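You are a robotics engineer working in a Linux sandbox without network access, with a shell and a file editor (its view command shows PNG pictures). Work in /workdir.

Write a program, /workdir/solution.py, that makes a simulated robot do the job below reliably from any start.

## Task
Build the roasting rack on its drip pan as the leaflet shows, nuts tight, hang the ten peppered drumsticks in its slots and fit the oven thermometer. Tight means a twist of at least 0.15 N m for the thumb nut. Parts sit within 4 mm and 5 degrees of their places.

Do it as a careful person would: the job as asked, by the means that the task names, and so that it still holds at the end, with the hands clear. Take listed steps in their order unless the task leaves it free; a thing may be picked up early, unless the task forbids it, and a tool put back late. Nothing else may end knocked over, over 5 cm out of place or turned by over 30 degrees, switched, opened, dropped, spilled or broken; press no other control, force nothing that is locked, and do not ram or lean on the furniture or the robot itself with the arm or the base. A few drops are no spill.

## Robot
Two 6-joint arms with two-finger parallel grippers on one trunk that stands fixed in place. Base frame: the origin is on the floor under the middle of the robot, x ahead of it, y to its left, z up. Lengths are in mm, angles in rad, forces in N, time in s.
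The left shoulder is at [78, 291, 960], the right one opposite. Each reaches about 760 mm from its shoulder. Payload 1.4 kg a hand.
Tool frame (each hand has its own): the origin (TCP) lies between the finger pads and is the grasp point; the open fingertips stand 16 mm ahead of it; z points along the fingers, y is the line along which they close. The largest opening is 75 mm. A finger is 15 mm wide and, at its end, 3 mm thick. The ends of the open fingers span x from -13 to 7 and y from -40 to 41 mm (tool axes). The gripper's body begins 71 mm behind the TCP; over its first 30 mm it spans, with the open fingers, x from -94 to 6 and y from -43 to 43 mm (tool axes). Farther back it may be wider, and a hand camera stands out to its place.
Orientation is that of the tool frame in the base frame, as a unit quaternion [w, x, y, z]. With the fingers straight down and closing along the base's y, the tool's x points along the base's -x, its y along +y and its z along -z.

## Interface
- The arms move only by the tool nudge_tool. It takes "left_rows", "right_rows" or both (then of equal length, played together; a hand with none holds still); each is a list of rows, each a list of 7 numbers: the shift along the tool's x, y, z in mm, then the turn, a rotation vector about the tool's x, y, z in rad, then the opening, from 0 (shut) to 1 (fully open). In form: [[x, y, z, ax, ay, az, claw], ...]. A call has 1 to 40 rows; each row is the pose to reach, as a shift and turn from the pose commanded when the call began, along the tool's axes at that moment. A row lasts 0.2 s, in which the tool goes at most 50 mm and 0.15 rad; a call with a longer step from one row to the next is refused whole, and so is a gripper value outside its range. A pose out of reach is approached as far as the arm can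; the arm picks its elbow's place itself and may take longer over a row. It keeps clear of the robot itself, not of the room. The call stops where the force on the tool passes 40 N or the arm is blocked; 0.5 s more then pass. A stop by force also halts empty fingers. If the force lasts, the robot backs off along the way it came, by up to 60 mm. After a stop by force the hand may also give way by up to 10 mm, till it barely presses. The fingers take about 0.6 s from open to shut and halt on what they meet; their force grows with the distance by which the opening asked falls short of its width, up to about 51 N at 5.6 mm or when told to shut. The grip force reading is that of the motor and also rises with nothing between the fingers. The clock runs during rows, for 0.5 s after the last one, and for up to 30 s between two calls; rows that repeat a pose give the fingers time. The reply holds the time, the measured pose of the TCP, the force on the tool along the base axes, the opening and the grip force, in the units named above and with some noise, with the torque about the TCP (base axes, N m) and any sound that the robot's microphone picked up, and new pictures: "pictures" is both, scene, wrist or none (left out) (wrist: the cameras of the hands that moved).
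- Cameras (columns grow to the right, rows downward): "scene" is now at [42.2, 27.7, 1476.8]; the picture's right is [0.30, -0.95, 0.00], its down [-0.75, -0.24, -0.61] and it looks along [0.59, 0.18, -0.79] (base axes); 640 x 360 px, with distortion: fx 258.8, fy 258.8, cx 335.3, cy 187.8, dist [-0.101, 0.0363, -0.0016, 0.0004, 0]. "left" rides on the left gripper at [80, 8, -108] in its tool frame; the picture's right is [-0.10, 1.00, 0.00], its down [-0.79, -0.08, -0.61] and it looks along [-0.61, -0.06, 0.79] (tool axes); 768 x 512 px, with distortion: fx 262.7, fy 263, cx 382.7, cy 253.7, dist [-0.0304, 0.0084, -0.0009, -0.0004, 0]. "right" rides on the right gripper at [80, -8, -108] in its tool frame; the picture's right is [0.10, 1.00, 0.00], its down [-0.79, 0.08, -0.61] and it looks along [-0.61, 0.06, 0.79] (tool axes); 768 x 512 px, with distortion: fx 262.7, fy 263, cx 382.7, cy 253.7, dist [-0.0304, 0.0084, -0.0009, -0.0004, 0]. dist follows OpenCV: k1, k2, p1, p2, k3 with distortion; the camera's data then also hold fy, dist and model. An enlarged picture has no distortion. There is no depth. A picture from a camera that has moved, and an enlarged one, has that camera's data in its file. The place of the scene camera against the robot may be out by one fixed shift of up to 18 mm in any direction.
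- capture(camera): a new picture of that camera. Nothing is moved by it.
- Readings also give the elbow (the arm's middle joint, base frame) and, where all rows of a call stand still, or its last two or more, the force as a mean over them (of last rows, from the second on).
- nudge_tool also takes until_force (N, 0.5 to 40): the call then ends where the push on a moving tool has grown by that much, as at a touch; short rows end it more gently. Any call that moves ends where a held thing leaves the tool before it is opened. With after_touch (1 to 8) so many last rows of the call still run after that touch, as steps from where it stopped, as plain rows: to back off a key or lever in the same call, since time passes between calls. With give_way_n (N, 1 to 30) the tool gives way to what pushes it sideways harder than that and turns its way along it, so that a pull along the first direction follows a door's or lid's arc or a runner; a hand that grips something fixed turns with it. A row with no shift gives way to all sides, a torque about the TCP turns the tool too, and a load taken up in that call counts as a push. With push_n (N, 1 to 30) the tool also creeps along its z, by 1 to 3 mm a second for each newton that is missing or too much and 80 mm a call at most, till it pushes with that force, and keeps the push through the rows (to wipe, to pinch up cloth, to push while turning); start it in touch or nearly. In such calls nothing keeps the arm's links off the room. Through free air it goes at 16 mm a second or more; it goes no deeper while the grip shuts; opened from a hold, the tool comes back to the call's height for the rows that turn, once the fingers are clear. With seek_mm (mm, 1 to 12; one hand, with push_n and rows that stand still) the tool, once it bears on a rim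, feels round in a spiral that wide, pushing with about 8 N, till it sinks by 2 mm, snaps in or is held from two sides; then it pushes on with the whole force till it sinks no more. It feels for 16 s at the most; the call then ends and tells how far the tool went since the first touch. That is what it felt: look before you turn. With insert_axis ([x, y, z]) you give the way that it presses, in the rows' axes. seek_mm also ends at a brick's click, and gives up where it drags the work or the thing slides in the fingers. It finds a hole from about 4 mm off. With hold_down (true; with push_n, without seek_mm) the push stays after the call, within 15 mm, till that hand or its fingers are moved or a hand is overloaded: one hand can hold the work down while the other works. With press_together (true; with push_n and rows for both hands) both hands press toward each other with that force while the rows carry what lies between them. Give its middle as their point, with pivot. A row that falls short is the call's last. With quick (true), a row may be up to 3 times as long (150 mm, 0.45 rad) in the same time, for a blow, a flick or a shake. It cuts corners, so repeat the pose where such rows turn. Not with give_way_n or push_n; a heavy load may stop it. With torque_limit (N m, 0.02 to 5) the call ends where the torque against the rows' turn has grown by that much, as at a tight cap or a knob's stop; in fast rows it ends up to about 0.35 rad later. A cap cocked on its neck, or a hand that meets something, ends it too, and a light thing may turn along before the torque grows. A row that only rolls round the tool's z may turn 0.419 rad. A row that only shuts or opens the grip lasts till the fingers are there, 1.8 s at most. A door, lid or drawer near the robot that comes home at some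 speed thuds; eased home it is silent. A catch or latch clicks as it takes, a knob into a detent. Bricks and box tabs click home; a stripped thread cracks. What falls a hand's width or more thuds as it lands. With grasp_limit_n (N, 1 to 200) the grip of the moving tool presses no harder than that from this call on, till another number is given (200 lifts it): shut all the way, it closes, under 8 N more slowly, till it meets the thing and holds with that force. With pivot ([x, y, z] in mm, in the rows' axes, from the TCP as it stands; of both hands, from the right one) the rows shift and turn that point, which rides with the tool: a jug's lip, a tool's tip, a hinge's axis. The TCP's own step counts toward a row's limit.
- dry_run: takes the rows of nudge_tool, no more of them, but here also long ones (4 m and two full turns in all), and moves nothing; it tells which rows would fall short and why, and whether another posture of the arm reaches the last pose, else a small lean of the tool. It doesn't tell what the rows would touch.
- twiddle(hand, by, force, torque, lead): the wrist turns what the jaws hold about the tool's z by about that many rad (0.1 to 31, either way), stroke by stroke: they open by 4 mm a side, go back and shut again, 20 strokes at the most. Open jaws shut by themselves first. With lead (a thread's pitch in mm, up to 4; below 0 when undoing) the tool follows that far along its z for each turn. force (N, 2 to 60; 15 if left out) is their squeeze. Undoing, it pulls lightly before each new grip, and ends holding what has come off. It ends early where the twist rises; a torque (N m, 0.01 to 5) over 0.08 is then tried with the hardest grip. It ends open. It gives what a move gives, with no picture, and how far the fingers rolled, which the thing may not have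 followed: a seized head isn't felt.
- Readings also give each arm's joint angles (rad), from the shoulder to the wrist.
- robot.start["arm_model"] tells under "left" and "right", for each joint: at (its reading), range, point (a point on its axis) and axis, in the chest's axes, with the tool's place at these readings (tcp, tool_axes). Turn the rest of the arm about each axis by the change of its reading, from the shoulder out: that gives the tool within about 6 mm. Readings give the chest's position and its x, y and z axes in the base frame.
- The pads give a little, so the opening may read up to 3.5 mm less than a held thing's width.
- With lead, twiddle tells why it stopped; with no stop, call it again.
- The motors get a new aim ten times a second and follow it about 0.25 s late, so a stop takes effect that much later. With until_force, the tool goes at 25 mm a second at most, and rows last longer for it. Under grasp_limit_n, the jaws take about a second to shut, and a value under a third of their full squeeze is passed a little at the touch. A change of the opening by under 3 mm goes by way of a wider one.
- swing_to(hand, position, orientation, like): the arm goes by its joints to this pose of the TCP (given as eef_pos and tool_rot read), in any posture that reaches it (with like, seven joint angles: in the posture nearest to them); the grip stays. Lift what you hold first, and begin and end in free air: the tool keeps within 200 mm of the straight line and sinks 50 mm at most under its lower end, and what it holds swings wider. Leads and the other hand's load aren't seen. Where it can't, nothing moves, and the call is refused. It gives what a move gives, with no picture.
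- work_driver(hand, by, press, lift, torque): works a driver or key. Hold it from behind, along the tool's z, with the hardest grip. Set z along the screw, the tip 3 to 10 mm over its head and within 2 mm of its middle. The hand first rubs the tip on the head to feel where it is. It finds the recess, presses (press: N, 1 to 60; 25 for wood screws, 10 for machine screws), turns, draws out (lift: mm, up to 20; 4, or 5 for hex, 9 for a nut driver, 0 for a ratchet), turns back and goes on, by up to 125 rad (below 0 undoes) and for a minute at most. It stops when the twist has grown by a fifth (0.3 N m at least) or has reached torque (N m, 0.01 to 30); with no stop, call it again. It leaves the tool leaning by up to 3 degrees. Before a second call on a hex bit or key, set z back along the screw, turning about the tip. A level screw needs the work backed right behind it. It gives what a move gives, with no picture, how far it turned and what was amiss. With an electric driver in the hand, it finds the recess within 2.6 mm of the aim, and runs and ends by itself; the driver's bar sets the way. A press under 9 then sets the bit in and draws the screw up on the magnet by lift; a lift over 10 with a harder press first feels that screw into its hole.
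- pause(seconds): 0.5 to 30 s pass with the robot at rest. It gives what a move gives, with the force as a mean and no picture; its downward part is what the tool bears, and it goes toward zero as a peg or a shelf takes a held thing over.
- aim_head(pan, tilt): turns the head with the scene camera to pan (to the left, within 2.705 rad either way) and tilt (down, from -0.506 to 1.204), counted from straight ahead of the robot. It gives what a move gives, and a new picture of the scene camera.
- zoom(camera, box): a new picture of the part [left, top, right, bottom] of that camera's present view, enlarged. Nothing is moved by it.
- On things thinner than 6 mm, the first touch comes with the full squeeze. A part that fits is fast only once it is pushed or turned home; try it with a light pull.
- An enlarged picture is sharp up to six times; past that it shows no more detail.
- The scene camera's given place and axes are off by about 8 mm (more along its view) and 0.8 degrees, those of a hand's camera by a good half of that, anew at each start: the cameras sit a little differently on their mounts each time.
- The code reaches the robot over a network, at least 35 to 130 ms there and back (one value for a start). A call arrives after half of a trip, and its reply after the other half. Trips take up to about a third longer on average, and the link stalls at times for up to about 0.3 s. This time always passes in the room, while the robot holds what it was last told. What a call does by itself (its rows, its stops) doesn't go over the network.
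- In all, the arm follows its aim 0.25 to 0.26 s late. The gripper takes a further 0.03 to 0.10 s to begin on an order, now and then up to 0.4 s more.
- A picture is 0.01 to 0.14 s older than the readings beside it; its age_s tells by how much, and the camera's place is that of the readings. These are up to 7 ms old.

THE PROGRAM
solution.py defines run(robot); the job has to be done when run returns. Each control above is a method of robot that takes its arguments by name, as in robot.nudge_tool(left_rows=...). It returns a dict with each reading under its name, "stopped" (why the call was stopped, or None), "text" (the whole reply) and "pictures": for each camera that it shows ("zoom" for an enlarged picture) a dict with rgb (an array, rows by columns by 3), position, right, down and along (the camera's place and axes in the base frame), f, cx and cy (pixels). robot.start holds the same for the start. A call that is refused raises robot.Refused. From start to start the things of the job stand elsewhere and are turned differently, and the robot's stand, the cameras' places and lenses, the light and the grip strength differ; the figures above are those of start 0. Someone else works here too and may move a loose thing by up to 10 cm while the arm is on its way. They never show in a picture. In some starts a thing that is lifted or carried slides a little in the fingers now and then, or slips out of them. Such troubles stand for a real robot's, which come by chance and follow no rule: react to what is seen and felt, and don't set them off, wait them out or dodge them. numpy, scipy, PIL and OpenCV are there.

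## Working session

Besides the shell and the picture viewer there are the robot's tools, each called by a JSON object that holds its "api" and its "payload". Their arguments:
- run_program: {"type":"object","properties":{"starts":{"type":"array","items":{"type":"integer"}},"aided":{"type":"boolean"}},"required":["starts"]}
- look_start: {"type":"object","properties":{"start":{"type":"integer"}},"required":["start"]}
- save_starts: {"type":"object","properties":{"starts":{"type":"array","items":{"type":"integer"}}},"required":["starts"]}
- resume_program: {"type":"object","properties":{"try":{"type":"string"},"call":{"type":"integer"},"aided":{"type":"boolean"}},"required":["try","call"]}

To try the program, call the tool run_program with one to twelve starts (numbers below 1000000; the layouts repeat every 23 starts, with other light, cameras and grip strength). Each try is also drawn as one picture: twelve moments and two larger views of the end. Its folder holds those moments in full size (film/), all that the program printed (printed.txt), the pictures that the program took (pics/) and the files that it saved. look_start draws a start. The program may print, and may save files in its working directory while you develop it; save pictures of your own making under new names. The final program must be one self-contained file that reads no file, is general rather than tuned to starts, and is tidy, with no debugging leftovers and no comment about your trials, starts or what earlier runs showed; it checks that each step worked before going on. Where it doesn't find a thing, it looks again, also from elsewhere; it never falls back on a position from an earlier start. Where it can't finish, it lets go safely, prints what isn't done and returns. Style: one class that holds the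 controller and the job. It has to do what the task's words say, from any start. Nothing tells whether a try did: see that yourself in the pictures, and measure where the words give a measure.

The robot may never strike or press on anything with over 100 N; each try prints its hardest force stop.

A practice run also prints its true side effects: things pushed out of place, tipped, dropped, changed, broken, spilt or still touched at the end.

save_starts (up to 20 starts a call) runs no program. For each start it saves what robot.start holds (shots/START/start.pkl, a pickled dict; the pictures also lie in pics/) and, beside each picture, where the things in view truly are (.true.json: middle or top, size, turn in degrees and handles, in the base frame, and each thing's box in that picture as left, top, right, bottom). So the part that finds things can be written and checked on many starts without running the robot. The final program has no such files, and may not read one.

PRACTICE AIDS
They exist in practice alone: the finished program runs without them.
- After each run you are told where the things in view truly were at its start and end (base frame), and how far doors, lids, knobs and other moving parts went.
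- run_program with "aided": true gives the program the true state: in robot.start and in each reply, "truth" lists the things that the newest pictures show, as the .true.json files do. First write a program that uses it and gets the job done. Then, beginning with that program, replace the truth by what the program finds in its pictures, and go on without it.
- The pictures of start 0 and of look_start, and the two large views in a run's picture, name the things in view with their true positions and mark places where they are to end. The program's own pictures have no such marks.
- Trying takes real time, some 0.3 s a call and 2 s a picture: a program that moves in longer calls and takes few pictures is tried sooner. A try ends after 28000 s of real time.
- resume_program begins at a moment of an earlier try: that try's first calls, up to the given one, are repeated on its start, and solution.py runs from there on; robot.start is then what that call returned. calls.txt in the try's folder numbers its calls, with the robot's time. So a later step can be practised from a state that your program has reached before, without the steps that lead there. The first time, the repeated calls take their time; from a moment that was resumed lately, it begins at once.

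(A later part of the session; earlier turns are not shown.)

```bash
cd /workdir; ls runs/014_start24; cat runs/014_start24/printed.txt | cut -c1-400 | tail -20; for s in 28; do grep -v ' look ' runs/014_start$s/log.txt | cut -c1-170 | awk '/CHECKPOINT plate/{f=1} f'; done
```

```text
calls.txt
cp_plate.txt
film
film.png
log.txt
pics
printed.txt
solution.py
v
[222 370s] CHECKPOINT plate 222
[222 370s] STEP nut (np.float64(143.0), np.float64(45.0), 907.0)
[233 371s] stock nut [  67.  -303.   759.8] t1 y149 [-143.  -326.   759.8] t0 y140 [ -58.  -443.9  750. ] t1 y112 [ 201.3 -373.4  750. ] t0 y-25
[233 371s] stock thermometer [-201.9 -574.3  746.9] t180 y172
[233 371s] PICK left nut [-143.  -326.   759.8] t0 y140 at 10.0 d9 h-60 l40 r0 -> [143.  45. 913.] t0 h-15 l40 r0
[236 389s]   close True [-144.  -322.9  761.7] t1 y-84
[240 396s]   picked True left [-147.  -317.4  802.5] F [-2.1  4.  -2. ] w 21.2
[243 400s]   hold 65 0.81 [-0.1  0.4  3.9] [ 0.9 -1.1  1. ] w 21.2 tilt 1.6
[246 404s]   lower 0.1 [145.1  44.  920.1] F [10.2 -1.9  2.3]
[247 412s]   stir [146.2  44.5 919.9] F [-3.4 -0.3 -0.7]
[250 413s]   hold 61 0.84 [ 0.2  0.2 -0.3] [-0.1  0.1  0.3] w 21.2 tilt 0.4
[252 417s]   lower 0.1 [147.9  43.7 920.1] F [-4.   0.5  1.9]
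[253 424s]   stir [146.2  45.  919.7] F [ 1.8 -1.3 -0.2]
[256 425s]   hold 61 0.84 [ 0.2  0.1 -0.2] [-0.1  0.1  0.2] w 21.2 tilt 0.2
[261 432s]   settle left 4 1.08
[262 433s]   lower -0.3 [144.2  43.4 919.7] F [ 9.2 -2.4  1.4]
[263 440s]   stir [145.7  43.2 920.5] F [-3.1  1.1  0.2]
[266 441s]   hold 61 0.84 [ 0.2 -0.1 -0.3] [ 0.1  0.  -0.1] w 21.1 tilt 0.6
[269 446s]   lower 0.7 [144.1  44.9 920.7] F [ 6.9 -1.4  2.6]
[270 453s]   stir [147.5  46.6 920.6] F [ 9.4 -2.   1. ]
[273 454s]   hold 62 0.84 [-0.   0.   0.1] [-0.  0.  0.] w 21.1 tilt 0.5
[278 460s]   settle left 4 2.13
[279 461s]   lower 0.5 [145.7  43.7 920.5] F [ 8.6 -1.4  2.9]
[280 468s]   stir [145.3  46.1 921.3] F [-5.6  1.1 -2.6]
[281 470s] RECOVER <run_path>.Trouble: a nut does not go into its place ['insist', 'fit', 'fit', 'push_in', 'mate']
[287 491s] STEP nut (np.float64(143.0), np.float64(45.0), 907.0)
[287 491s] PICK left nut [-144.  -322.9  761.7] t1 y-84 at 10.0 d9 h-63 l39 r0 -> [143.  45. 913.] t0 h-15 l40 r0
[290 499s]   close True [-143.1 -323.5  762.3] t1 y-89
[294 505s]   settle left 2 1.05
[296 508s]   picked True left [-145.4 -317.2  802.8] F [ 0. -2. -4.] w 21.4
[299 512s]   hold 61 0.82 [-2.5  0.5  4.6] [ 1.9 -1.4  2.7] w 21.4 tilt 2.0
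[302 517s]   lower 0.7 [145.2  44.3 920.7] F [13.7 -2.6  2.6]
[303 524s]   stir [146.2  44.8 919.4] F [-5.5  1.8 -2. ]
[306 526s]   hold 58 0.78 [-0. -0. -0.] [-0.   0.1  0. ] w 21.4 tilt 1.1
[311 532s]   settle left 4 3.80
[312 534s]   lower -2.2 [142.9  44.4 917.8] F [-0.9 -0.2  2.1]
[313 541s]   stir [144.6  44.3 913.3] F [-1.1 -0.2  2.4]
[314 542s]   lower -0.7 [144.5  45.  912.6] F [11.1 -2.7  3.4]
[319 546s]   fitted nut left 56 0.72 [142.6  45.2 913.3] off [-0.4  0.2  0. ] [-0.  -0.1  0. ] TRUE []
[319 546s]   strokes left lean 50 from 5 span 66
[322 551s]   turn h 6.30 [12.566, 10.0, 0.15, 0.2]
[326 555s]   settle left 3 2.02
[328 560s]     round -59/-60 aside 3.8 T [ 8. -2.  7.] F [-6. -1.  1.] w 23.3 
[332 568s]     round -60/-60 aside 3.7 T [5. 1. 9.] F [-2. -1.  0.] w 21.8 
[336 573s]   settle left 3 0.86
[338 578s]     round -60/-60 aside 0.8 T [  5. -13.  18.] F [-16.  -1.   0.] w 23.2 
[342 586s]     round -60/-60 aside 3.3 T [ 4. -4.  8.] F [-11.  -1.  -4.] w 22.6 
[345 590s]   settle left 2 0.83
[347 595s]     round -60/-60 aside 3.8 T [ 4.  1. 12.] F [-6. -2. -0.] w 21.8 
[351 603s]     round -60/-60 aside 0.7 T [ 7. -4. 16.] F [-10.  -1.  -0.] w 23.3 
[354 611s]     round -60/-60 aside 3.0 T [ -3. -11.  10.] F [-16.  -2.  -1.] w 22.1 
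[358 619s]     round -59/-60 aside 4.5 T [ 4. -8. 14.] F [-15.  -2.   0.] w 22.9 
[361 623s]   settle left 2 1.55
[363 628s]     round -60/-60 aside 3.3 T [ 6. -1. 10.] F [-4. -1.  0.] w 23.2 
[367 633s]   settle left 3 1.41
[369 638s]     round -60/-60 aside 2.3 T [ 0.  0. 10.] F [ 2. -2. -0.] w 21.8 
[372 646s]     round -54/-54 aside 0.5 T [ 11. -17.  15.] F [-14.  -1.  -1.] w 23.2 
[373 646s]   turned False
[375 646s]   fitted nut left 62 0.75 [139.5  49.5 911.4] off [-3.5  4.5  0.1] [0.7 0.  2.9] TRUE []
[379 654s]   fitted nut scene 71 0.99 [143.   44.3 909.8] off [-0.  -0.7 -1.5] [ 0. -0.  0.] TRUE []
[382 661s]   turn h 2.80 [11.325, 10.0, 0.15, 0.2]
[385 668s]     round -60/-60 aside 1.0 T [11.  8. 21.] F [ 6. -1.  1.] w 22.8 
[389 673s]   settle left 3 2.48
[391 678s]     round -59/-60 aside 2.0 T [ 5. -7.  7.] F [-12.  -1.  -0.] w 21.8 
[394 685s]     round -60/-60 aside 1.3 T [ 6. -2. 10.] F [-3. -0.  1.] w 23.2 
[398 694s]     round -60/-60 aside 1.2 T [12.  0. 15.] F [-2. -1. -0.] w 22.6 
[401 700s]     round -60/-60 aside 1.9 T [ 7. -6. 11.] F [-3. -1. -0.] w 22.0 
[404 708s]     round -60/-60 aside 1.2 T [ 9.  3. 15.] F [ 1. -1.  2.] w 23.2 
[407 715s]     round -60/-60 aside 2.0 T [ 6. -9.  9.] F [-9. -1. -0.] w 21.8 
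[410 719s]   settle left 2 0.43
[412 724s]     round -60/-60 aside 1.0 T [-4. -6. 13.] F [-17.  -1.  -0.] w 23.2 
[416 729s]   settle left 3 1.34
[418 734s]     round -60/-60 aside 1.5 T [ 5. -8. 14.] F [-16.  -1.   0.] w 22.6 
[422 743s]     round -49/-49 aside 1.9 T [ -4. -14.  12.] F [-16.  -1.  -0.] w 21.8 
[423 744s]   turned False
[425 744s]   fitted nut left 55 0.67 [141.7  46.6 909.2] off [-1.3  1.6  1.2] [ 0.3  0.2 -4.9] TRUE []
[425 744s]   turn h 2.18 [7.417, 10.0, 0.15, 0.2]
[429 750s]   settle left 3 3.55
[431 755s]     round -60/-60 aside 2.4 T [ 6. 19. 17.] F [ 5. -1.  1.] w 21.7 
[434 762s]     round -60/-60 aside 0.6 T [ 2. -2. 14.] F [-11.  -1.   0.] w 23.2 
[438 768s]   settle left 3 2.31
[440 772s]     round -60/-60 aside 2.6 T [ 7. -5. 10.] F [-5. -1.  0.] w 21.8 
[443 776s]   settle left 2 1.49
[445 781s]     round -60/-60 aside 2.9 T [ 7. 12. 11.] F [ 7. -0.  3.] w 23.2 
[449 790s]     round -60/-60 aside 1.3 T [ 9.  5. 13.] F [-2. -1.  1.] w 21.8 
[453 799s]     round -60/-60 aside 0.9 T [10. -2.  7.] F [-7. -1.  1.] w 23.2 
[457 806s]     round -23/-23 aside 0.9 T [-8. -3. 10.] F [ 1. -1. -0.] w 22.6 
[458 807s]   turned False
[460 807s]   fitted nut left 50 0.60 [142.4  44.9 908.3] off [-0.6 -0.1  0.3] [-0.  0. -0.] TRUE []
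[460 807s]   turn h 1.31 [6.283, 14.0, 0.12, 0.07]
[464 816s]     round -27/-27 aside 0.8 T [-2. -8.  9.] F [-8. -0. -0.] w 23.2 
[465 821s]     round -60/-60 aside 0.4 T [ 3. -6.  9.] F [-9. -1.  0.] w 23.2 
[469 826s]   settle left 3 0.57
[471 832s]     round -27/-27 aside 0.6 T [  4. -10.  12.] F [-8.  0.  0.] w 21.8 
[472 836s]     round -60/-60 aside 1.2 T [6. 3. 6.] F [ 7. -0.  2.] w 21.8 
[475 844s]     round -27/-27 aside 0.8 T [ 3. -9. 16.] F [-6. -1. -1.] w 23.2 
[476 847s]     round -60/-60 aside 0.9 T [ 3. -4. 12.] F [ 1. -2.  0.] w 23.2 
[480 852s]   settle left 3 0.64
[482 859s]     round -27/-27 aside 0.4 T [ -1. -16.  10.] F [-7. -0.  1.] w 22.2 
[483 863s]     round -60/-60 aside 0.8 T [ 4. -1. 12.] F [-7. -2. -0.] w 22.1 
[486 867s]   settle left 2 0.82
[488 874s]     round -27/-27 aside 0.5 T [ -1. -12.   8.] F [-8. -0. -0.] w 23.2 
[489 878s]     round -60/-60 aside 0.9 T [ 1. -9. 11.] F [-16.  -1.  -0.] w 23.2 
[493 884s]   settle left 3 1.93
[495 890s]     round -24/-24 aside 0.8 T [  0. -20.  10.] F [-7.  1. -0.] w 22.8 
[496 891s]   turned False
[498 891s]   fitted nut left 57 0.69 [140.4  45.9 907.4] off [-2.6  0.9  0.1] [ 0.1 -0.  -2.1] TRUE []
[498 891s]   turn h 0.43 [6.283, 14.0, 0.12, 0.07]
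[502 896s]   settle left 3 1.99
[504 902s]     round -26/-27 aside 0.8 T [ -7. -14.  12.] F [-4. -0.  0.] w 23.2 
[505 906s]     round -60/-60 aside 2.9 T [13. 16. 10.] F [13. -0.  4.] w 23.2 
[508 910s]   settle left 2 1.18
[510 918s]   ! nudge_tool ['stopped in row 11 (left hand): the torque grew by the amount asked; the commanded pose is now the measured one']
[510 918s]     round -26/-27 aside 1.5 T [3. 1. 6.] F [ 2. -1.  1.] w 22.4 STOP
[511 920s]   turned True
[513 920s]   fitted nut left 57 0.70 [140.3  46.2 907.2] off [-2.7  1.2  0. ] [-0.5  0.5 -5.2] TRUE []
[518 928s]   fitted nut scene 68 0.94 [143.   44.4 906. ] off [-0.  -0.6 -1.2] [ 0. -0. -0.] TRUE []
[521 935s]   turn h 0.00 [0.45, 25.0, 0.2, 0.035]
[524 939s]   settle left 2 1.34
[526 943s]     round -7/-7 aside 0.4 T [ 1.  9. 25.] F [10. -3. -2.] w 22.8 
[527 946s]     round -20/-20 aside 1.2 T [ 3. -8. 20.] F [-6.  0. -0.] w 21.6 
[528 947s]   turned False
[528 947s]   turn h 0.00 [6.283, 14.0, 0.12, 0.07]
[532 952s]   settle left 3 3.92
[534 958s]     round -26/-27 aside 1.5 T [-3. -8. 27.] F [-7. -0.  1.] w 21.8 
[535 961s]     round -60/-60 aside 0.4 T [ 4. -6.  7.] F [-6. -1.  0.] w 22.7 
[539 966s]   settle left 3 2.74
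[541 972s]     round -26/-27 aside 0.8 T [-5. -5. 18.] F [-7. -0. -0.] w 21.7 
[542 976s]     round -60/-60 aside 1.4 T [-1. -3. 11.] F [-14.  -2.   1.] w 22.7 
[545 984s]     round -27/-27 aside 1.3 T [ 5. -6. 18.] F [-7. -0.  1.] w 21.8 
[546 988s]     round -60/-60 aside 1.1 T [14. 19. 11.] F [12.  0.  4.] w 22.8 
[550 993s]   settle left 3 1.94
[552 998s]     round -27/-27 aside 1.9 T [  0. -17.  19.] F [-9. -1. -0.] w 21.6 
[553 1001s]   ! nudge_tool ['stopped in row 10 (left hand): the held thing left the tool; the commanded pose is now the measured one']
[553 1001s]     round -52/-60 aside 10.4 T [-6. -3.  1.] F [-6.  1. -1.] w 4.7 STOP
[553 1001s] TIME UP
[553 1001s] END real 2369 cpu 82
```

```bash
cd /workdir; for s in 29; do grep -v ' look ' runs/014_start$s/log.txt | cut -c1-150 | awk '/CHECKPOINT plate/{f=1} f' | grep -v settle; done
```

```text
[204 354s] CHECKPOINT plate 204
[204 354s] STEP nut (np.float64(-143.0), np.float64(-45.0), 907.0)
[212 355s] stock nut [  -5.6 -497.2  750. ] t1 y-134 [ -78.3 -410.   759.8] t1 y125 [ 100.  -474.3  750. ] t1 y179 [ -67.8 -467.3  750. ] t0 y144
[212 355s] stock thermometer [ 170.2 -351.6  762. ] t90 y60
[212 355s] PICK right nut [ -67.8 -467.3  750. ] t0 y144 at 10.0 d9 h-39 l10 r0 -> [-143.  -45.  913.] t0 h59 l9 r0
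[215 373s]   close True [ -66.4 -464.5  753.3] t1 y-31
[223 385s]   picked True right [ -66.  -462.8  801.8] F [-0.4 -0.1 -3.7] w 22.0
[226 389s]   hold 56 0.79 [-0.3  0.1  2.5] [-0.1 -0.3  0. ] w 21.8 tilt 1.1
[230 395s]   lower -4.2 [-144.   -45.8  915.8] F [0.8 2.  5.7]
[231 397s]   lower 2.2 [-144.   -45.9  915.5] F [ 2.7  5.7 10.1]
[236 401s]   fitted nut right 58 0.88 [-145.5  -46.5  915.6] off [-2.5 -1.5  2.3] [ 0.   0.1 -0.1] TRUE []
[240 407s]   fitted nut scene 51 0.76 [-144.   -46.4  911.1] off [-1.  -1.4 -2.2] [ 0. -0.  0.] TRUE []
[240 407s]   strokes left lean 10 from 33 span 186
[243 415s]   turn h 6.30 [12.566, 15.0, 0.2, 0.2]
[247 422s]     round -60/-60 aside 0.4 T [9. 0. 8.] F [ 2. -5.  0.] w 23.3 
[248 425s]     round -153/-153 aside 1.0 T [ -5. -12.   5.] F [-2.  5.  0.] w 23.3 
[254 438s]     round -60/-60 aside 0.4 T [10. -3. 11.] F [ 2. -4.  1.] w 23.1 
[255 442s]     round -153/-153 aside 1.1 T [ -9. -13.   4.] F [-4.  6.  0.] w 23.1 
[260 455s]     round -60/-60 aside 0.8 T [ 7. -5.  7.] F [0. 1. 0.] w 22.9 
[261 458s]     round -153/-153 aside 1.2 T [ -7. -14.   7.] F [-3.  5.  0.] w 22.9 
[267 470s]     round -48/-48 aside 0.8 T [ 4. -4.  9.] F [ 2. -1.  0.] w 21.8 
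[268 474s]     round -129/-129 aside 2.1 T [ -6. -14.   8.] F [-1.  3.  0.] w 21.8 
[269 475s]   turned False
[271 475s]   fitted nut left 48 0.69 [-142.9  -45.1  911.8] off [ 0.1 -0.1  0.5] [ 0. -0.  0.] TRUE []
[271 475s]   turn h 4.81 [12.566, 15.0, 0.2, 0.2]
[275 486s]     round -60/-60 aside 1.7 T [21.  2.  9.] F [ 4. -7.  2.] w 23.1 
[276 491s]     round -153/-153 aside 1.6 T [ -6. -16.  10.] F [-2.  4.  0.] w 23.1 
[282 503s]     round -60/-60 aside 1.0 T [11. -4.  8.] F [ 1. -2. -0.] w 23.1 
[283 508s]     round -153/-153 aside 0.9 T [ -5. -12.   5.] F [-1.  1.  2.] w 23.1 
[287 518s]     round -60/-60 aside 1.2 T [ 9. -7. 12.] F [ 1. -1.  0.] w 22.8 
[288 523s]     round -153/-153 aside 1.5 T [-8. -8.  8.] F [-0.  2.  1.] w 22.4 
[294 535s]     round -48/-48 aside 1.1 T [13. -4. 12.] F [ 2. -5.  1.] w 21.8 
[295 540s]     round -129/-129 aside 1.5 T [ -4. -10.   6.] F [-1. -0.  2.] w 21.8 
[296 541s]   turned False
[298 541s]   fitted nut left 47 0.67 [-142.4  -44.8  909.6] off [ 0.6  0.2 -0.2] [-0. -0.  0.] TRUE []
[298 541s]   turn h 2.58 [9.906, 15.0, 0.2, 0.2]
[302 551s]     round -60/-60 aside 0.4 T [20. -3. 12.] F [ 4. -8.  2.] w 23.1 
[303 556s]     round -153/-153 aside 2.1 T [-8. -7. 10.] F [-2.  3. -1.] w 23.1 
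[307 566s]     round -60/-60 aside 1.0 T [16. -4. 12.] F [ 2. -3.  0.] w 23.1 
[308 570s]     round -153/-153 aside 1.0 T [ -4. -10.  10.] F [-1.  3. -1.] w 23.1 
[312 580s]     round -60/-60 aside 1.2 T [14. -4. 10.] F [ 2. -2.  0.] w 22.4 
[313 585s]     round -153/-153 aside 0.7 T [-4. -6.  6.] F [-1.  2.  0.] w 22.4 
[319 595s]     round 24/23 aside 0.7 T [16. -4.  6.] F [ 2. -5.  1.] w 21.7 
[320 596s]   turned False
[322 596s]   fitted nut left 51 0.72 [-143.7  -44.3  907.5] off [-0.7  0.7 -0.5] [-0. -0.  0.] TRUE []
[322 596s]   turn h 0.54 [6.283, 20.0, 0.2, 0.07]
[326 607s]     round -13/-13 aside 1.2 T [17.  4. 10.] F [ 5. -7.  2.] w 21.8 
[327 610s]     round -60/-60 aside 2.1 T [ 8.  0. 12.] F [ 2. -1. -0.] w 21.8 
[328 616s]     round -106/-106 aside 1.3 T [-15. -22.  12.] F [-5.  7. -1.] w 21.8 
[329 622s]     round -151/-153 aside 0.3 T [  1. -18.  40.] F [-0. -2.  2.] w 22.1 
[333 630s]   ! nudge_tool ['stopped in row 3 (left hand): the torque grew by the amount asked; the commanded pose is now the measured one']
[333 630s]     round 32/-10 aside 1.4 T [-2. -4.  2.] F [-2.  2. -0.] w 21.8 STOP
[334 631s]   turned True
[336 631s]   fitted nut left 52 0.73 [-143.6  -44.8  907.1] off [-0.6  0.2  0.1] [-0. -0.  0.] TRUE []
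[336 631s]   turn h 0.10 [0.45, 40.0, 0.3, 0.035]
[340 640s]     round 23/20 aside 0.9 T [19.  0. 53.] F [ 3. -5.  2.] w 21.4 
[341 643s]     round 11/7 aside 1.1 T [18.  4. 54.] F [ 1. -2.  0.] w 21.8 
[342 644s]   turned False
[342 644s]   turn h 0.02 [6.283, 20.0, 0.2, 0.07]
[347 653s]     round -12/-13 aside 1.6 T [15. -1. 16.] F [ 2. -2. -2.] w 22.8 
[348 656s]     round -59/-60 aside 0.5 T [17. -3. 15.] F [ 2. -4.  1.] w 22.9 
[349 663s]     round -106/-106 aside 2.6 T [ -8. -20.  14.] F [-3.  5. -0.] w 22.6 
[350 666s]     round -152/-153 aside 0.1 T [-10. -19.  13.] F [-1.  2.  1.] w 22.5 
[355 678s]     round -9/-10 aside 1.3 T [12.  7. 24.] F [ 3. -3.  1.] w 23.0 
[356 681s]     round -53/-54 aside 1.1 T [ 2.  5. 24.] F [ 4. -5.  2.] w 23.0 
[357 686s]     round -97/-97 aside 7.9 T [ -8. -17.  12.] F [-4.  5.  1.] w 22.4 
[358 688s]   turned False
[360 688s]   fitted nut left 52 0.74 [-143.6  -44.5  906.9] off [-0.6  0.5 -0.1] [ 0.  0. -0.] TRUE []
[360 688s]   turn h 0.00 [6.283, 20.0, 0.2, 0.07]
[364 698s]   ! nudge_tool ['stopped in row 8 (left hand): the torque grew by the amount asked; the commanded pose is now the measured one']
[364 698s]     round 14/-13 aside 1.1 T [-7.  2.  4.] F [-1.  0. -1.] w 21.7 STOP
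[365 699s]   turned True
[367 699s]   fitted nut left 53 0.76 [-144.2  -44.9  906.9] off [-1.2  0.1 -0.1] [-0.  -0.1  0. ] TRUE []
[367 699s]   turn h 0.00 [0.45, 40.0, 0.3, 0.035]
[371 708s]     round 21/20 aside 2.4 T [ 0. 10. 12.] F [ 2. -1. -2.] w 21.8 
[372 710s]     round 11/7 aside 3.2 T [13.  0. 58.] F [ 1. -2. -1.] w 21.6 
[373 711s]   turned False
[373 711s]   turn h 0.00 [6.283, 20.0, 0.2, 0.07]
[376 717s]   ! nudge_tool ['stopped in row 7 (left hand): the torque grew by the amount asked; the commanded pose is now the measured one']
[376 717s]     round 14/-13 aside 2.1 T [-13.   6. -11.] F [-0.  5. -2.] w 21.7 STOP
[377 718s]   turned True
[379 718s]   fitted nut left 52 0.74 [-143.8  -44.7  907.1] off [-0.8  0.3  0.1] [-0. -0.  0.] TRUE []
[379 718s]   turn h 0.08 [0.45, 40.0, 0.3, 0.035]
[384 728s]     round 21/20 aside 1.2 T [ 1. 11. 13.] F [ 1. -1. -1.] w 21.8 
[385 730s]     round 11/7 aside 1.8 T [10.  6. 54.] F [ 2. -2.  0.] w 21.6 
[386 731s]   turned False
[386 731s]   turn h 0.01 [6.283, 20.0, 0.2, 0.07]
[392 742s]     round -12/-13 aside 2.1 T [11.  4. 23.] F [ 1. -2. -1.] w 22.9 
[393 746s]     round -59/-60 aside 0.9 T [ 3. -6. 21.] F [ 1. -0. -1.] w 22.9 
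[394 751s]     round -106/-106 aside 1.8 T [ -7. -17.  16.] F [-1.  2.  2.] w 22.8 
[395 755s]     round -152/-153 aside 1.2 T [-10.  -6.  19.] F [-2.  5. -0.] w 22.8 
[399 765s]   ! nudge_tool ['stopped in row 8 (left hand): the torque grew by the amount asked; the commanded pose is now the measured one']
[399 765s]     round 13/-10 aside 1.5 T [-1. -3.  0.] F [-0.  0. -0.] w 21.7 STOP
[400 766s]   turned True
[402 766s]   fitted nut left 50 0.71 [-144.1  -44.9  906.9] off [-1.1  0.1 -0.1] [-0.  -0.1  0. ] TRUE []
[402 766s]   turn h 0.00 [0.45, 40.0, 0.3, 0.035]
[406 774s]     round 21/20 aside 2.0 T [-2. 20. 16.] F [ 2. -2. -1.] w 22.1 
[407 777s]     round 10/7 aside 3.3 T [15. -4. 51.] F [ 2. -3.  0.] w 21.4 
[408 778s]   turned False
[408 778s]   turn h 0.00 [6.283, 20.0, 0.2, 0.07]
[412 788s]     round -12/-13 aside 1.2 T [  6. -10.  26.] F [-0.  3. -1.] w 23.0 
[413 791s]     round -59/-60 aside 1.4 T [12. -2. 24.] F [ 3. -5.  1.] w 22.9 
[414 797s]     round -106/-106 aside 1.9 T [ 0. -9. 16.] F [-3.  3. -1.] w 23.0 
[415 800s]     round -152/-153 aside 0.7 T [-10. -12.  17.] F [-2.  4.  0.] w 22.8 
[419 810s]   ! nudge_tool ['stopped in row 8 (left hand): the torque grew by the amount asked; the commanded pose is now the measured one']
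[419 810s]     round 10/-10 aside 2.2 T [-9. -4.  7.] F [ 0.  0. -1.] w 21.8 STOP
[420 812s]   turned True
[422 812s]   fitted nut left 51 0.72 [-143.7  -44.4  906.8] off [-0.7  0.6 -0.2] [-0. -0.  0.] TRUE []
[422 812s]   turn h 0.00 [0.45, 40.0, 0.3, 0.035]
[426 820s]     round 21/20 aside 1.6 T [ 1. 10. 18.] F [ 2. -1. -0.] w 22.4 
[427 823s]     round 10/7 aside 2.6 T [19.  2. 39.] F [ 2. -2. -0.] w 21.4 
[428 824s]   turned False
[428 824s]   turn h 0.00 [6.283, 20.0, 0.2, 0.07]
[431 831s]   ! nudge_tool ['stopped in row 8 (left hand): the torque grew by the amount asked; the commanded pose is now the measured one']
[431 831s]     round 11/-13 aside 2.2 T [ 1.  2. -1.] F [-0.  1. -0.] w 21.7 STOP
[432 832s]   turned True
[434 832s]   fitted nut left 51 0.73 [-144.2  -44.8  906.9] off [-1.2  0.2 -0.1] [ 0.  -0.1  0. ] TRUE []
[434 832s]   turn h 0.00 [0.45, 40.0, 0.3, 0.035]
[438 840s]     round 21/20 aside 1.3 T [ 7. 15. 16.] F [ 2. -3.  1.] w 22.4 
[439 842s]     round 9/7 aside 2.5 T [17.  1. 43.] F [ 4. -6.  3.] w 21.4 
[440 844s]   turned False
[440 844s]   turn h 0.00 [6.283, 20.0, 0.2, 0.07]
[443 852s]     round -12/-13 aside 0.7 T [15.  2. 26.] F [ 5. -4.  1.] w 23.0 
[444 856s]     round -59/-60 aside 0.3 T [ 3. -4. 25.] F [ 3. -6.  1.] w 23.0 
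[445 861s]     round -106/-106 aside 3.4 T [-6. -8. 15.] F [-3.  4. -2.] w 23.0 
[446 865s]     round -152/-153 aside 1.3 T [ -5. -12.  19.] F [-3.  4.  0.] w 22.9 
[450 874s]   ! nudge_tool ['stopped in row 9 (left hand): the torque grew by the amount asked; the commanded pose is now the measured one']
[450 874s]     round 10/-10 aside 3.2 T [-2.  2.  1.] F [-0. -0.  1.] w 21.7 STOP
[451 876s]   turned True
[453 876s]   fitted nut left 50 0.70 [-144.3  -44.9  906.9] off [-1.3  0.1 -0.1] [ 0.  -0.1  0. ] TRUE []
[453 876s]   turn h 0.00 [0.45, 40.0, 0.3, 0.035]
[457 884s]     round 21/20 aside 1.1 T [ 5. 10. 22.] F [ 3. -4.  2.] w 22.5 
[458 887s]     round 9/7 aside 2.6 T [20.  0. 38.] F [ 2. -2. -0.] w 21.4 
[459 888s]   turned False
[459 888s]   turn h 0.00 [6.283, 20.0, 0.2, 0.07]
[465 900s]     round -12/-13 aside 0.7 T [-5. 10. 21.] F [ 3. -1. -0.] w 23.0 
[466 904s]     round -59/-60 aside 0.8 T [21. -1. 26.] F [ 2. -6.  0.] w 23.0 
[467 910s]     round -105/-106 aside 1.0 T [ -7. -12.  26.] F [-1.  2.  1.] w 23.0 
[468 913s]     round -152/-153 aside 1.4 T [ -5. -18.  25.] F [ 0. -0.  0.] w 22.9 
[472 923s]   ! nudge_tool ['stopped in row 9 (left hand): the torque grew by the amount asked; the commanded pose is now the measured one']
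[472 923s]     round 9/-10 aside 1.6 T [-7. -1.  2.] F [-0.  0.  0.] w 21.7 STOP
[473 924s]   turned True
[475 924s]   fitted nut left 50 0.70 [-144.2  -44.6  907. ] off [-1.2  0.4  0. ] [ 0.  -0.1  0. ] TRUE []
[475 924s]   turn h 0.02 [0.45, 40.0, 0.3, 0.035]
[479 933s]     round 22/20 aside 1.2 T [ 8. 16. 25.] F [ 1. -3.  1.] w 22.5 
[480 936s]     round 9/7 aside 2.1 T [17. -5. 30.] F [ 2. -2.  0.] w 21.3 
[481 937s]   turned False
[481 937s]   turn h 0.00 [6.283, 20.0, 0.2, 0.07]
[485 947s]     round -12/-13 aside 0.9 T [ 9.  3. 28.] F [ 3. -4.  1.] w 23.0 
[486 950s]     round -58/-60 aside 0.8 T [16. -3. 23.] F [ 1. -1.  0.] w 23.0 
[487 956s]     round -105/-106 aside 1.8 T [ -4. -17.  31.] F [-4.  6.  0.] w 23.0 
[488 960s]     round -152/-153 aside 1.2 T [-11.  -8.  20.] F [-1.  4.  0.] w 23.1 
[492 970s]   ! nudge_tool ['stopped in row 9 (left hand): the torque grew by the amount asked; the commanded pose is now the measured one']
[492 970s]     round 9/-10 aside 2.6 T [2. 2. 2.] F [-0.  0.  1.] w 21.6 STOP
[493 971s]   turned True
[495 971s]   fitted nut left 49 0.69 [-144.3  -44.7  906.8] off [-1.3  0.3 -0.2] [ 0.  -0.1  0. ] TRUE []
[495 971s]   turn h 0.00 [0.45, 40.0, 0.3, 0.035]
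[499 980s]     round 22/20 aside 1.0 T [ 6.  2. 26.] F [ 3. -5. -0.] w 22.6 
[500 983s]     round 9/7 aside 3.4 T [11.  3. 29.] F [ 1. -3. -0.] w 21.4 
[501 984s]   turned False
[501 984s]   turn h 0.00 [6.283, 20.0, 0.2, 0.07]
[504 991s]   ! nudge_tool ['stopped in row 9 (left hand): the torque grew by the amount asked; the commanded pose is now the measured one']
[504 991s]     round 8/-13 aside 1.7 T [ 4.  2. -5.] F [0. 0. 0.] w 21.7 STOP
[505 992s]   turned True
[507 992s]   fitted nut left 48 0.68 [-144.2  -44.6  906.8] off [-1.2  0.4 -0.2] [ 0.  -0.1  0. ] TRUE []
[507 992s]   turn h 0.00 [0.45, 40.0, 0.3, 0.035]
[511 999s]   ! nudge_tool ['stopped in row 4 (left hand): the torque grew by the amount asked; the commanded pose is now the measured one']
[511 999s]     round 32/20 aside 1.1 T [ 4. 16. 11.] F [ 0. -1. -0.] w 22.9 STOP
[512 1000s]   turned True
[513 1001s] TIME UP
[513 1001s] END real 2307 cpu 77
```

```bash
cd /workdir; for s in 35; do grep -v ' look ' runs/014_start$s/log.txt | cut -c1-150 | awk '/CHECKPOINT plate/{f=1} f' | grep -v settle | head -120; done
```

```text
[229 370s] CHECKPOINT plate 229
[229 370s] STEP nut (np.float64(143.0), np.float64(45.0), 907.0)
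[240 372s] stock nut [-110.  -486.9  750. ] t0 y-12 [ -21.7 -491.2  750. ] t0 y-89 [-116.8 -396.5  759.8] t2 y135
[240 372s] stock thermometer [-150.6 -283.7  771.8] t91 y68
[241 390s]   aim_hand [ 150. -430.  750.] right
[243 395s]   aim_hand [ 150. -430.  750.] right
[245 400s]   aim_hand [ -90. -430.  750.] right
[247 404s]   aim_hand [ -90. -430.  750.] right
[248 404s]   hand found nut [ -18.9 -445.2  752.2] t89 y90
[248 404s] PICK right nut [-110.  -486.9  750. ] t0 y-12 at 10.0 d9 h-34 l49 r0 -> [143.  45. 913.] t0 h29 l50 r0
[251 413s]   close True [-111.5 -485.   751.3] t1 y-9
[256 421s]   picked True right [-119.9 -482.1  796.7] F [ 2.5 -1.3 -6.7] w 21.4
[259 426s]   hold 58 0.74 [ 2.4 -0.6 -1.4] [ 0.6 -1.3  0. ] w 21.2 tilt 0.8
[265 434s]   lower 0.2 [145.6  46.7 920.2] F [9.  4.1 1.5]
[266 441s]   stir [146.7  46.6 919.4] F [-5.3 -1.  -0.5]
[269 442s]   hold 62 0.78 [-0.4  0.2  0.6] [-0.  -0.   0.1] w 21.2 tilt 0.8
[275 450s]   lower 0.5 [144.2  45.  920.5] F [16.6  7.3  2.7]
[276 456s]   stir [144.4  44.6 915.3] F [ 4.2  2.3 -1.7]
[277 458s]   lower 3.0 [145.   46.2 916.3] F [-6.6 -2.2  0.8]
[278 463s]   stir [151.3  45.9 916.1] F [-17.1  -7.8  -1.4]
[279 464s]   lower 1.5 [145.6  45.6 914.8] F [ 1.3  0.4 -0.3]
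[284 468s]   fitted nut right 32 0.41 [143.   45.  912.6] off [ 0.   0.  -0.7] [ 0.  0. -0.] TRUE []
[288 476s]   fitted nut scene 34 0.52 [142.6  44.9 905.9] off [-0.4 -0.1 -7.4] [ 0.4 -0.2 -0.1] TRUE []
[288 476s]   strokes left lean 59 from -17 span 48
[291 484s]   turn h 6.30 [12.566, 10.0, 0.25, 0.2]
[296 492s] RECOVER <run_path>.Trouble: the fingers miss a nut ['insist', 'fit', 'fit', 'tighten', 'turn_nut', 'turn_nut']
[299 500s] STEP nut (np.float64(143.0), np.float64(45.0), 907.0)
[299 500s]   strokes left lean 59 from -17 span 47
[302 508s]   turn h 6.30 [12.566, 10.0, 0.25, 0.2]
[307 516s] RECOVER <run_path>.Trouble: the fingers miss a nut ['insist', 'fit', 'fit', 'tighten', 'turn_nut', 'turn_nut']
[310 524s] STEP nut (np.float64(143.0), np.float64(45.0), 907.0)
[310 524s]   strokes left lean 59 from -17 span 48
[313 533s]   turn h 6.30 [12.566, 10.0, 0.25, 0.2]
[315 537s]   ! nudge_tool ['heard: thud']
[315 537s] RECOVER <run_path>.Trouble: the fingers miss a nut ['insist', 'fit', 'fit', 'tighten', 'turn_nut', 'turn_nut']
[318 546s] STEP nut (np.float64(143.0), np.float64(45.0), 907.0)
[318 546s]   strokes left lean 59 from -17 span 47
[321 554s]   turn h 6.30 [12.566, 10.0, 0.25, 0.2]
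[324 559s] RECOVER <run_path>.Trouble: the fingers miss a nut ['insist', 'fit', 'fit', 'tighten', 'turn_nut', 'turn_nut']
[327 568s] STEP nut (np.float64(143.0), np.float64(45.0), 907.0)
[327 568s]   strokes left lean 59 from -17 span 48
[330 576s]   turn h 6.30 [12.566, 10.0, 0.25, 0.2]
[332 580s] RECOVER <run_path>.Trouble: the fingers miss a nut ['insist', 'fit', 'fit', 'tighten', 'turn_nut', 'turn_nut']
[335 589s] Traceback (most recent call last):
  File "solution.py", line 2037, in run
    try: experiment(s)
         ~~~~~~~~~~^^^
  File "solution.py", line 2062, in experiment
    s.steps([STEPS[k]]); nut=s.occupant(NUT,s.pan@frame(STEPS[k][1])); s.checkpoint('nut%d'%k)
    ~~~~~~~^^^^^^^^^^^^
  File "solution.py", line 2034, in steps
    if not s.done(kind,place): s.insist(s.fit,kind,place)
                               ~~~~~~~~^^^^^^^^^^^^^^^^^^
  File "solution.py", line 1884, in insist
    return step(*arguments)
  File "solution.py", line 1978, in fit
    s.tag=kind.name; s.say('STEP',kind.name,place); RackBuilder.fit(s,kind,place)
                                                    ~~~~~~~~~~~~~~~^^^^^^^^^^^^^^
  File "solution.py", line 1869, in fit
    self.tighten(self.occupant(NUT, goal), goal)
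    ~~~~~~~~~~~~^^^^^^^^^^^^^^^^^^^^^^^^^^^^^^^^
  File "solution.py", line 1765, in tighten
    resists = self.turn_nut(plan, nut, 2 * np.pi * min(height - 1, 2), *RUNNING_TURN)
  File "solution.py", line 2017, in turn_nut
    s.say('  turn','h %.2f'%(nut.pose[2,3]-PLATE_TOP),np.round(a,3).tolist()); r=RackBuilder.turn_nut(s,plan,nut,*a); s.say('  turned',r); return r
                                                                                 ~~~~~~~~~~~~~~~~~~~~^^^^^^^^^^^^^^^
  File "solution.py", line 1733, in turn_nut
    raise Trouble("the fingers miss a nut")
<run_path>.Trouble: the fingers miss a nut

[335 589s] END real 1195 cpu 80
```

```bash
cd /workdir; for s in 23 26 32; do echo == $s; head -1 runs/014_start$s/log.txt; grep -v ' look ' runs/014_start$s/log.txt | cut -c1-200 | awk '/CHECKPOINT plate/{f=1} f' | grep -v '^  ' | head -34; done
```

```text
== 23
[0 0s] layout 0
[291 519s] CHECKPOINT plate 291
[291 519s] STEP drumstick (np.float64(108.0), 44.5, 907.0)
[291 519s] PICK left drumstick [-143.9  228.4  768.2] t92 y-86 at 8.0 d8 h-86 l27 r0 -> [108.  44. 907.] t0 h-59 l29 r0
[294 524s]   close True [-143.1  227.8  765.6] t97 y-87
[294 524s]   picked False left [-135.4  157.9  821.2] F [1.2 0.1 1.1] w 44.1
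[294 524s] PICK left drumstick [ -4.  228.4 768.1] t92 y-88 at 8.0 d8 h-88 l27 r0 -> [108.  44. 907.] t0 h-59 l29 r0
[297 528s]   close True [ -3.1 228.8 765.9] t94 y-88
[301 534s]   settle left 2 1.27
[303 540s]   picked True left [ -3.5 218.9 926.4] F [-11.6  -2.4  -5.4] w 26.1
[306 543s]   hold 89 0.63 [-0.  -0.8  1. ] [0.9 8.  2.5] w 26.1 tilt 8.2
[309 548s]   settle left 2 1.03
[314 554s]   settle left 4 1.12
[315 556s]   lower -0.1 [109.   43.5 906.9] F [-2.   1.  -0.1]
[320 560s]   fitted drumstick left 74 0.61 [107.8  51.4 907.6] off [-0.2  6.9  0.6] [  0.3  -0.7 -12.7] TRUE [([108.0, 50.0, 858.0], -59.0, 0)]
[324 567s]   fitted drumstick scene 45 0.90 [106.7  49.  907. ] off [-1.3  4.5  0. ] [-0.4 -0.3 -0.2] TRUE [([108.0, 50.0, 858.0], -59.0, 0)]
[324 567s] RECOVER <run_path>.Trouble: a drumstick sits 4.7 mm off its place ['insist', 'fit', 'fit', 'hang_drumstick', 'confirm']
[324 567s] STEP drumstick (np.float64(108.0), 44.5, 907.0)
[324 567s] RECOVER <run_path>.Trouble: no drumstick is within reach ['insist', 'fit', 'fit', 'hang_drumstick', 'bring', 'next_move', 'clearing_move']
[324 567s] STEP drumstick (np.float64(108.0), 44.5, 907.0)
[324 567s] RECOVER <run_path>.Trouble: no drumstick is within reach ['insist', 'fit', 'fit', 'hang_drumstick', 'bring', 'next_move', 'clearing_move']
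[324 567s] STEP drumstick (np.float64(108.0), 44.5, 907.0)
[324 567s] RECOVER <run_path>.Trouble: no drumstick is within reach ['insist', 'fit', 'fit', 'hang_drumstick', 'bring', 'next_move', 'clearing_move']
[324 567s] STEP drumstick (np.float64(108.0), 44.5, 907.0)
[324 567s] RECOVER <run_path>.Trouble: no drumstick is within reach ['insist', 'fit', 'fit', 'hang_drumstick', 'bring', 'next_move', 'clearing_move']
[324 567s] Traceback (most recent call last):
<run_path>.Trouble: no drumstick is within reach

[324 567s] END real 1279 cpu 62
== 26
[0 0s] layout 3
[298 500s] CHECKPOINT plate 298
[298 500s] STEP drumstick (np.float64(108.0), 44.5, 907.0)
[298 500s] PICK left drumstick [-143.7  230.2  768.2] t93 y-87 at 8.0 d8 h-86 l27 r0 -> [108.  44. 907.] t0 h-59 l29 r0
[301 505s]   close True [-143.   229.9  768.4] t94 y-87
[306 511s]   settle left 3 1.22
[308 518s]   picked True left [-143.4  220.8  928.8] F [ 0.2 -1.1 -4.3] w 26.2
[311 521s]   hold 91 0.65 [ 0.5 -0.4  1.4] [-0.2  7.6  0.7] w 26.2 tilt 7.8
[315 528s]   lower 0.9 [107.9  44.  907.9] F [14.7 -5.1  2.4]
[320 531s]   fitted drumstick left 66 0.57 [105.7  48.7 907.6] off [-2.3  4.2  0.6] [  0.4  -1.  -12.7] TRUE [([107.0, 48.0, 858.0], -60.0, 0)]
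[324 538s]   fitted drumstick scene 34 0.76 [104.9  46.  907. ] off [-3.1  1.5 -0. ] [-0.2 -0.5 -4. ] TRUE [([107.0, 48.0, 858.0], -60.0, 0)]
[324 538s] RECOVER <run_path>.Trouble: a drumstick sits 3.4 mm off its place ['insist', 'fit', 'fit', 'hang_drumstick', 'confirm']
[324 538s] STEP drumstick (np.float64(108.0), 44.5, 907.0)
[324 538s] RECOVER <run_path>.Trouble: no drumstick is within reach ['insist', 'fit', 'fit', 'hang_drumstick', 'bring', 'next_move', 'clearing_move']
[324 538s] STEP drumstick (np.float64(108.0), 44.5, 907.0)
[324 538s] RECOVER <run_path>.Trouble: no drumstick is within reach ['insist', 'fit', 'fit', 'hang_drumstick', 'bring', 'next_move', 'clearing_move']
[324 538s] STEP drumstick (np.float64(108.0), 44.5, 907.0)
[324 538s] RECOVER <run_path>.Trouble: no drumstick is within reach ['insist', 'fit', 'fit', 'hang_drumstick', 'bring', 'next_move', 'clearing_move']
[324 538s] STEP drumstick (np.float64(108.0), 44.5, 907.0)
[324 538s] RECOVER <run_path>.Trouble: no drumstick is within reach ['insist', 'fit', 'fit', 'hang_drumstick', 'bring', 'next_move', 'clearing_move']
[324 538s] Traceback (most recent call last):
<run_path>.Trouble: no drumstick is within reach

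[324 538s] END real 1098 cpu 58
== 32
[0 0s] layout 8
[214 371s] CHECKPOINT plate 214
[214 371s] STEP drumstick (np.float64(108.0), 44.5, 907.0)
[214 371s] PICK left drumstick [-144.3  229.6  768.1] t93 y-86 at 8.0 d8 h-86 l27 r0 -> [108.  44. 907.] t0 h-52 l40 r0
[217 377s]   close True [-143.   228.9  765.7] t95 y-87
[222 388s]   picked True left [-141.9  222.5  926.7] F [ 0.6 -0.2 -3.9] w 25.9
[225 391s]   hold 76 0.52 [-0.6 -0.3 -1.6] [-0.2  4.5  0.6] w 25.9 tilt 4.7
[226 394s]   settle left 0 1.78
[229 398s]   lower 3.0 [109.1  44.2 910. ] F [ 7.3 -2.5  1.7]
[234 402s]   fitted drumstick left 76 0.63 [109.5  43.8 905.8] off [ 1.5 -0.7 -1.2] [-1.1 -1.9 15.9] TRUE [([110.0, 45.0, 858.0], -51.0, 0)]
[234 402s] STEP drumstick (np.float64(54.0), 44.5, 907.0)
[234 402s] PICK left drumstick [-65.7 229.7 768.1] t92 y-94 at 8.0 d8 h-93 l27 r0 -> [ 54.  44. 907.] t0 h-59 l29 r0
[237 408s]   close True [-65.4 229.2 766.6] t94 y-94
[241 414s]   settle left 2 1.10
[243 420s]   picked True left [-67.8 221.5 925.2] F [-0.1 -1.6 -3.3] w 26.2
[246 422s]   hold 95 0.67 [-0.7 -0.6 -1.2] [ 1.  15.5  2. ] w 26.2 tilt 15.5
[250 428s]   settle left 3 2.17
[255 434s]   settle left 4 3.49
[256 436s]   lower 2.8 [ 54.2  43.8 909.8] F [15.3 -4.7  2.7]
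[261 440s]   fitted drumstick left 68 0.56 [ 51.6  52.5 908. ] off [-2.4  8.   1. ] [  0.2  -1.  -18.1] TRUE [([53.0, 51.0, 858.0], -60.0, 0)]
[265 448s]   fitted drumstick scene 38 0.76 [ 51.   49.5 907. ] off [-3.  5. -0.] [-0.5 -0.5 -3.4] TRUE [([53.0, 51.0, 858.0], -60.0, 0)]
[265 448s] RECOVER <run_path>.Trouble: a drumstick sits 5.9 mm off its place ['insist', 'fit', 'fit', 'hang_drumstick', 'confirm']
[265 448s] STEP drumstick (np.float64(54.0), 44.5, 907.0)
[265 448s] RECOVER <run_path>.Trouble: no drumstick is within reach ['insist', 'fit', 'fit', 'hang_drumstick', 'bring', 'next_move', 'clearing_move']
[265 448s] STEP drumstick (np.float64(54.0), 44.5, 907.0)
[265 448s] RECOVER <run_path>.Trouble: no drumstick is within reach ['insist', 'fit', 'fit', 'hang_drumstick', 'bring', 'next_move', 'clearing_move']
[265 448s] STEP drumstick (np.float64(54.0), 44.5, 907.0)
[265 448s] RECOVER <run_path>.Trouble: no drumstick is within reach ['insist', 'fit', 'fit', 'hang_drumstick', 'bring', 'next_move', 'clearing_move']
[265 448s] STEP drumstick (np.float64(54.0), 44.5, 907.0)
[265 448s] RECOVER <run_path>.Trouble: no drumstick is within reach ['insist', 'fit', 'fit', 'hang_drumstick', 'bring', 'next_move', 'clearing_move']
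[265 448s] Traceback (most recent call last):
<run_path>.Trouble: no drumstick is within reach

[265 448s] END real 932 cpu 55
```

```bash
cd /workdir; for s in 39; do echo == $s; head -1 runs/014_start$s/log.txt; grep -v ' look ' runs/014_start$s/log.txt | cut -c1-180 | grep -v '^  ' | grep -v settle | sed -n '9,90p'; done
```

```text
== 39
[0 0s] layout 16
[27 51s] gains left [ 93. 100. 105.]
[41 79s] gains right [115. 100. 103.]
[42 84s] STEP leg (np.float64(143.0), np.float64(45.0), 754.0)
[42 84s] PICK right leg [  29.5 -400.2  898. ] t0 y7 at 115.0 d6 h-9 l19 r0 -> [-143.  -45.  754.] t0 h0 l20 r0
[45 88s]   close True [  28.7 -399.9  899. ] t0 y-35
[50 96s]   picked True right [  27.  -398.1  926.4] F [-1.1  0.6 -4.6] w 11.2
[53 101s]   hold 61 0.81 [ 1.9 -0.4  1. ] [ 0.1  0.5 -0.3] w 11.2 tilt 0.8
[56 106s]   lower 1.7 [-142.9  -43.6  780.8] F [0.4 1.2 8.8]
[57 113s]   stir [-142.3  -43.5  781.1] F [0.4 1.3 2.7]
[60 114s]   hold 63 0.84 [-0.9  0.   0.2] [ 0.  -0.4  0. ] w 11.2 tilt 0.7
[64 120s]   lower 1.6 [-142.2  -43.5  780.7] F [1.6 0.2 7.6]
[65 127s]   stir [-141.4  -43.6  780.9] F [-2.9 -3.2  3.2]
[68 129s]   hold 61 0.81 [-0.6  0.1  0.1] [-0.  -0.3  0.1] w 11.2 tilt 0.7
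[74 136s]   lower -6.2 [-146.2  -44.   772.9] F [-0.3 -0.1  1.6]
[75 139s]   lower 1.0 [-146.   -43.6  755. ] F [4.4 3.6 8.3]
[78 142s] PICK left leg [-143.  -45.  902.] t0 y0 at 115.0 d6 h-90 l50 r0 -> [143.  45. 754.] t0 h0 l50 r0
[82 154s]   close True [-143.3  -47.2  899.5] t0 y-125
[87 161s]   picked True left [-143.   -41.6  925.4] F [-0.5  0.4 -4.6] w 11.0
[90 165s]   hold 33 0.70 [21.4  0.1 14.1] [0.1 1.3 0.1] w 11.0 tilt 3.9
[98 174s]   hold 28 0.60 [ 3.7 -0.  -1.3] [0.1 0.7 0.1] w 11.0 tilt 1.0
[104 182s]   lower 0.7 [150.8  44.5 779.8] F [ 8.6 -6.   1.4]
[105 189s]   stir [152.4  44.6 779.6] F [-13.8   7.2  -3.1]
[108 191s]   hold 33 0.67 [-11.4   0.4 -11.9] [-0.9  1.2 -0.4] w 11.0 tilt 1.3
[116 199s]   hold 30 0.61 [-1.   0.3  0.3] [ 0.  -0.4  0.3] w 11.0 tilt 1.0
[122 207s]   lower -7.6 [142.   45.5 771.5] F [-0.8 -0.5  1.9]
[123 209s]   lower 15.4 [157.4  43.6 769.4] F [-1.5 -0.8  6.8]
[124 214s]   stir [158.5  43.3 770.4] F [-6.2  2.3  1.9]
[125 216s]   lower 15.3 [158.   42.7 769.3] F [-4.   3.1  5.3]
[128 218s]   hold 47 0.75 [ -1.1  -0.2 -10.4] [-1.8  3.8 -1.4] w 11.0 tilt 4.7
[131 223s]   lower -2.4 [144.8  42.3 776.7] F [-6.5  4.4  2.9]
[132 230s]   stir [148.1  44.7 776.4] F [-4.6  2.4  1.4]
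[133 232s] RECOVER <run_path>.Trouble: a leg does not go into its place ['insist', 'fit', 'fit', 'push_in', 'mate']
[136 236s]   hold 57 0.93 [22.3 -0.   8.5] [ 0.2  2.1 -0.1] w 11.0 tilt 2.1
[142 244s]   lower -3.0 [-142.5  -46.7  773.5] F [-1.6  2.   4.9]
[143 246s]   lower 3.6 [-142.9  -51.1  755. ] F [-1.5  1.5  6.4]
[144 251s]   stir [-144.   -54.1  752.6] F [-6.5  3.   2.6]
[145 253s]   lower 0.6 [-143.7  -53.9  752.1] F [-2.1  1.7  5.4]
[149 262s] STEP leg (np.float64(143.0), np.float64(45.0), 754.0)
[149 262s] PICK left leg [-143.3  -47.2  899.5] t0 y-125 at 115.0 d6 h-91 l49 r0 -> [143.  45. 754.] t0 h0 l50 r0
[152 268s]   close True [-143.4  -48.   899.7] t0 y-129
[158 276s]   picked True left [-141.7  -43.5  925.5] F [ 3.8 -4.7 -3. ] w 11.0
[161 280s]   hold 44 0.79 [-1.1 -0.4 -0.2] [-0.2 -0.1 -0.6] w 11.0 tilt 0.5
[167 288s]   lower -3.1 [144.2  44.7 776. ] F [ 2.9 -2.4  2.4]
[168 290s]   lower -0.8 [144.9  44.1 753.2] F [-12.1   7.1   1.5]
[173 294s]   fitted leg left 47 0.71 [142.9  45.  754.1] off [-0.1  0.   0.1] [0.  0.1 0.2] TRUE [([143.0, 45.0, 837.0], 0.0, 0)]
[173 294s] STEP leg (np.float64(143.0), np.float64(-45.0), 754.0)
[173 294s] PICK right leg [ -35.  -335.1  897.8] t0 y75 at 115.0 d6 h0 l49 r0 -> [143. -45. 754.] t0 h0 l50 r0
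[177 305s]   close True [ -35.3 -334.5  898.8] t0 y88
[185 316s]   picked True right [ -41.1 -334.3  924.4] F [-0.2  0.6 -3.8] w 11.2
[188 319s]   hold 43 0.75 [ 1.5 -0.1  0.7] [ 0.   0.5 -0.2] w 11.2 tilt 0.6
[196 327s]   hold 41 0.72 [-0.   0.  -0.3] [-0.1  0.6 -0.2] w 11.2 tilt 0.2
[200 333s]   lower -4.1 [143.1 -44.3 775. ] F [1.3 0.5 2.2]
[201 335s]   lower -0.2 [143.1 -43.9 753.8] F [-8.9 -4.   1.6]
[206 338s]   fitted leg right 47 0.71 [143.4 -44.8 754.1] off [0.4 0.2 0.1] [-0.1  0.  -0.1] TRUE [([144.0, -44.0, 837.0], -90.0, 0)]
[206 338s] STEP leg (np.float64(-143.0), np.float64(45.0), 754.0)
[206 338s] PICK right leg [  30.2 -335.2  897.8] t0 y78 at 115.0 d6 h1 l19 r0 -> [-143.   45.  754.] t0 h90 l20 r0
[209 344s]   close True [  29.6 -335.2  898.1] t0 y58
[213 350s]   picked True right [  27.5 -335.8  925.1] F [-0.6  0.1 -4.4] w 11.2
[216 355s]   hold 58 0.77 [-0.4  0.3  0.3] [-0.  -0.6  0.2] w 11.2 tilt 1.0
[222 362s]   lower 1.9 [-141.1   47.4  781. ] F [2.  3.9 6.4]
[223 369s]   stir [-140.6   48.5  781.2] F [5.1 5.7 3.4]
[226 371s]   hold 62 0.83 [ 2.1 -0.2 -0.6] [0.1 0.8 0.1] w 11.2 tilt 0.7
[231 378s]   lower 2.1 [-142.1   45.6  781.2] F [5.1 3.6 7.6]
[232 385s]   stir [-141.9   46.3  781. ] F [-5.4 -3.4  2.7]
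[235 386s]   hold 65 0.87 [ 2.7 -0.2 -0.9] [ 0.   1.1 -0.2] w 11.2 tilt 1.3
[241 394s]   lower 1.3 [-140.6   46.7  780.4] F [-2.5 -2.7  5.2]
[242 401s]   stir [-139.6   50.   780.9] F [ 1.5  1.  -0.7]
[245 402s]   hold 63 0.84 [ 0.8  0.  -0.4] [-0.   0.2 -0. ] w 11.2 tilt 0.2
[248 407s]   lower 1.4 [-143.5   45.2  780.5] F [ 0.2 -1.2  5.5]
[249 414s]   stir [-139.8   47.8  780.5] F [-7.7 -4.4  0.5]
[252 415s]   hold 60 0.80 [-1.2 -0.   0.3] [ 0.  -0.5  0. ] w 11.2 tilt 0.8
[254 419s]   lower 1.5 [-143.6   44.9  780.6] F [5.1 4.4 8.2]
[255 426s]   stir [-140.3   49.4  781.1] F [-3.4 -6.   0.7]
[256 428s] RECOVER <run_path>.Trouble: a leg does not go into its place ['insist', 'fit', 'fit', 'push_in', 'mate']
[259 432s]   hold 86 0.91 [-4.3 -0.1  1.6] [ 0.4 -1.7  1. ] w 11.2 tilt 2.9
[264 439s]   lower -5.6 [  29.4 -335.7  769.6] F [ 1.8 -0.7  1.6]
[265 441s]   lower -0.6 [  30.4 -334.5  749.5] F [-0.1  0.6  3.7]
[270 450s] STEP leg (np.float64(-143.0), np.float64(45.0), 754.0)
[270 450s] PICK right leg [  29.6 -335.2  898.1] t0 y58 at 115.0 d6 h0 l19 r0 -> [-143.   45.  754.] t0 h90 l20 r0
[273 454s]   close True [  29.2 -334.9  898. ] t0 y89
[277 461s]   picked True right [  27.5 -336.6  926.5] F [-1.2  1.6 -3.4] w 11.2
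[280 465s]   hold 63 0.84 [-0.9  0.5  0.5] [-0.1 -0.7  0.3] w 11.2 tilt 0.8
```

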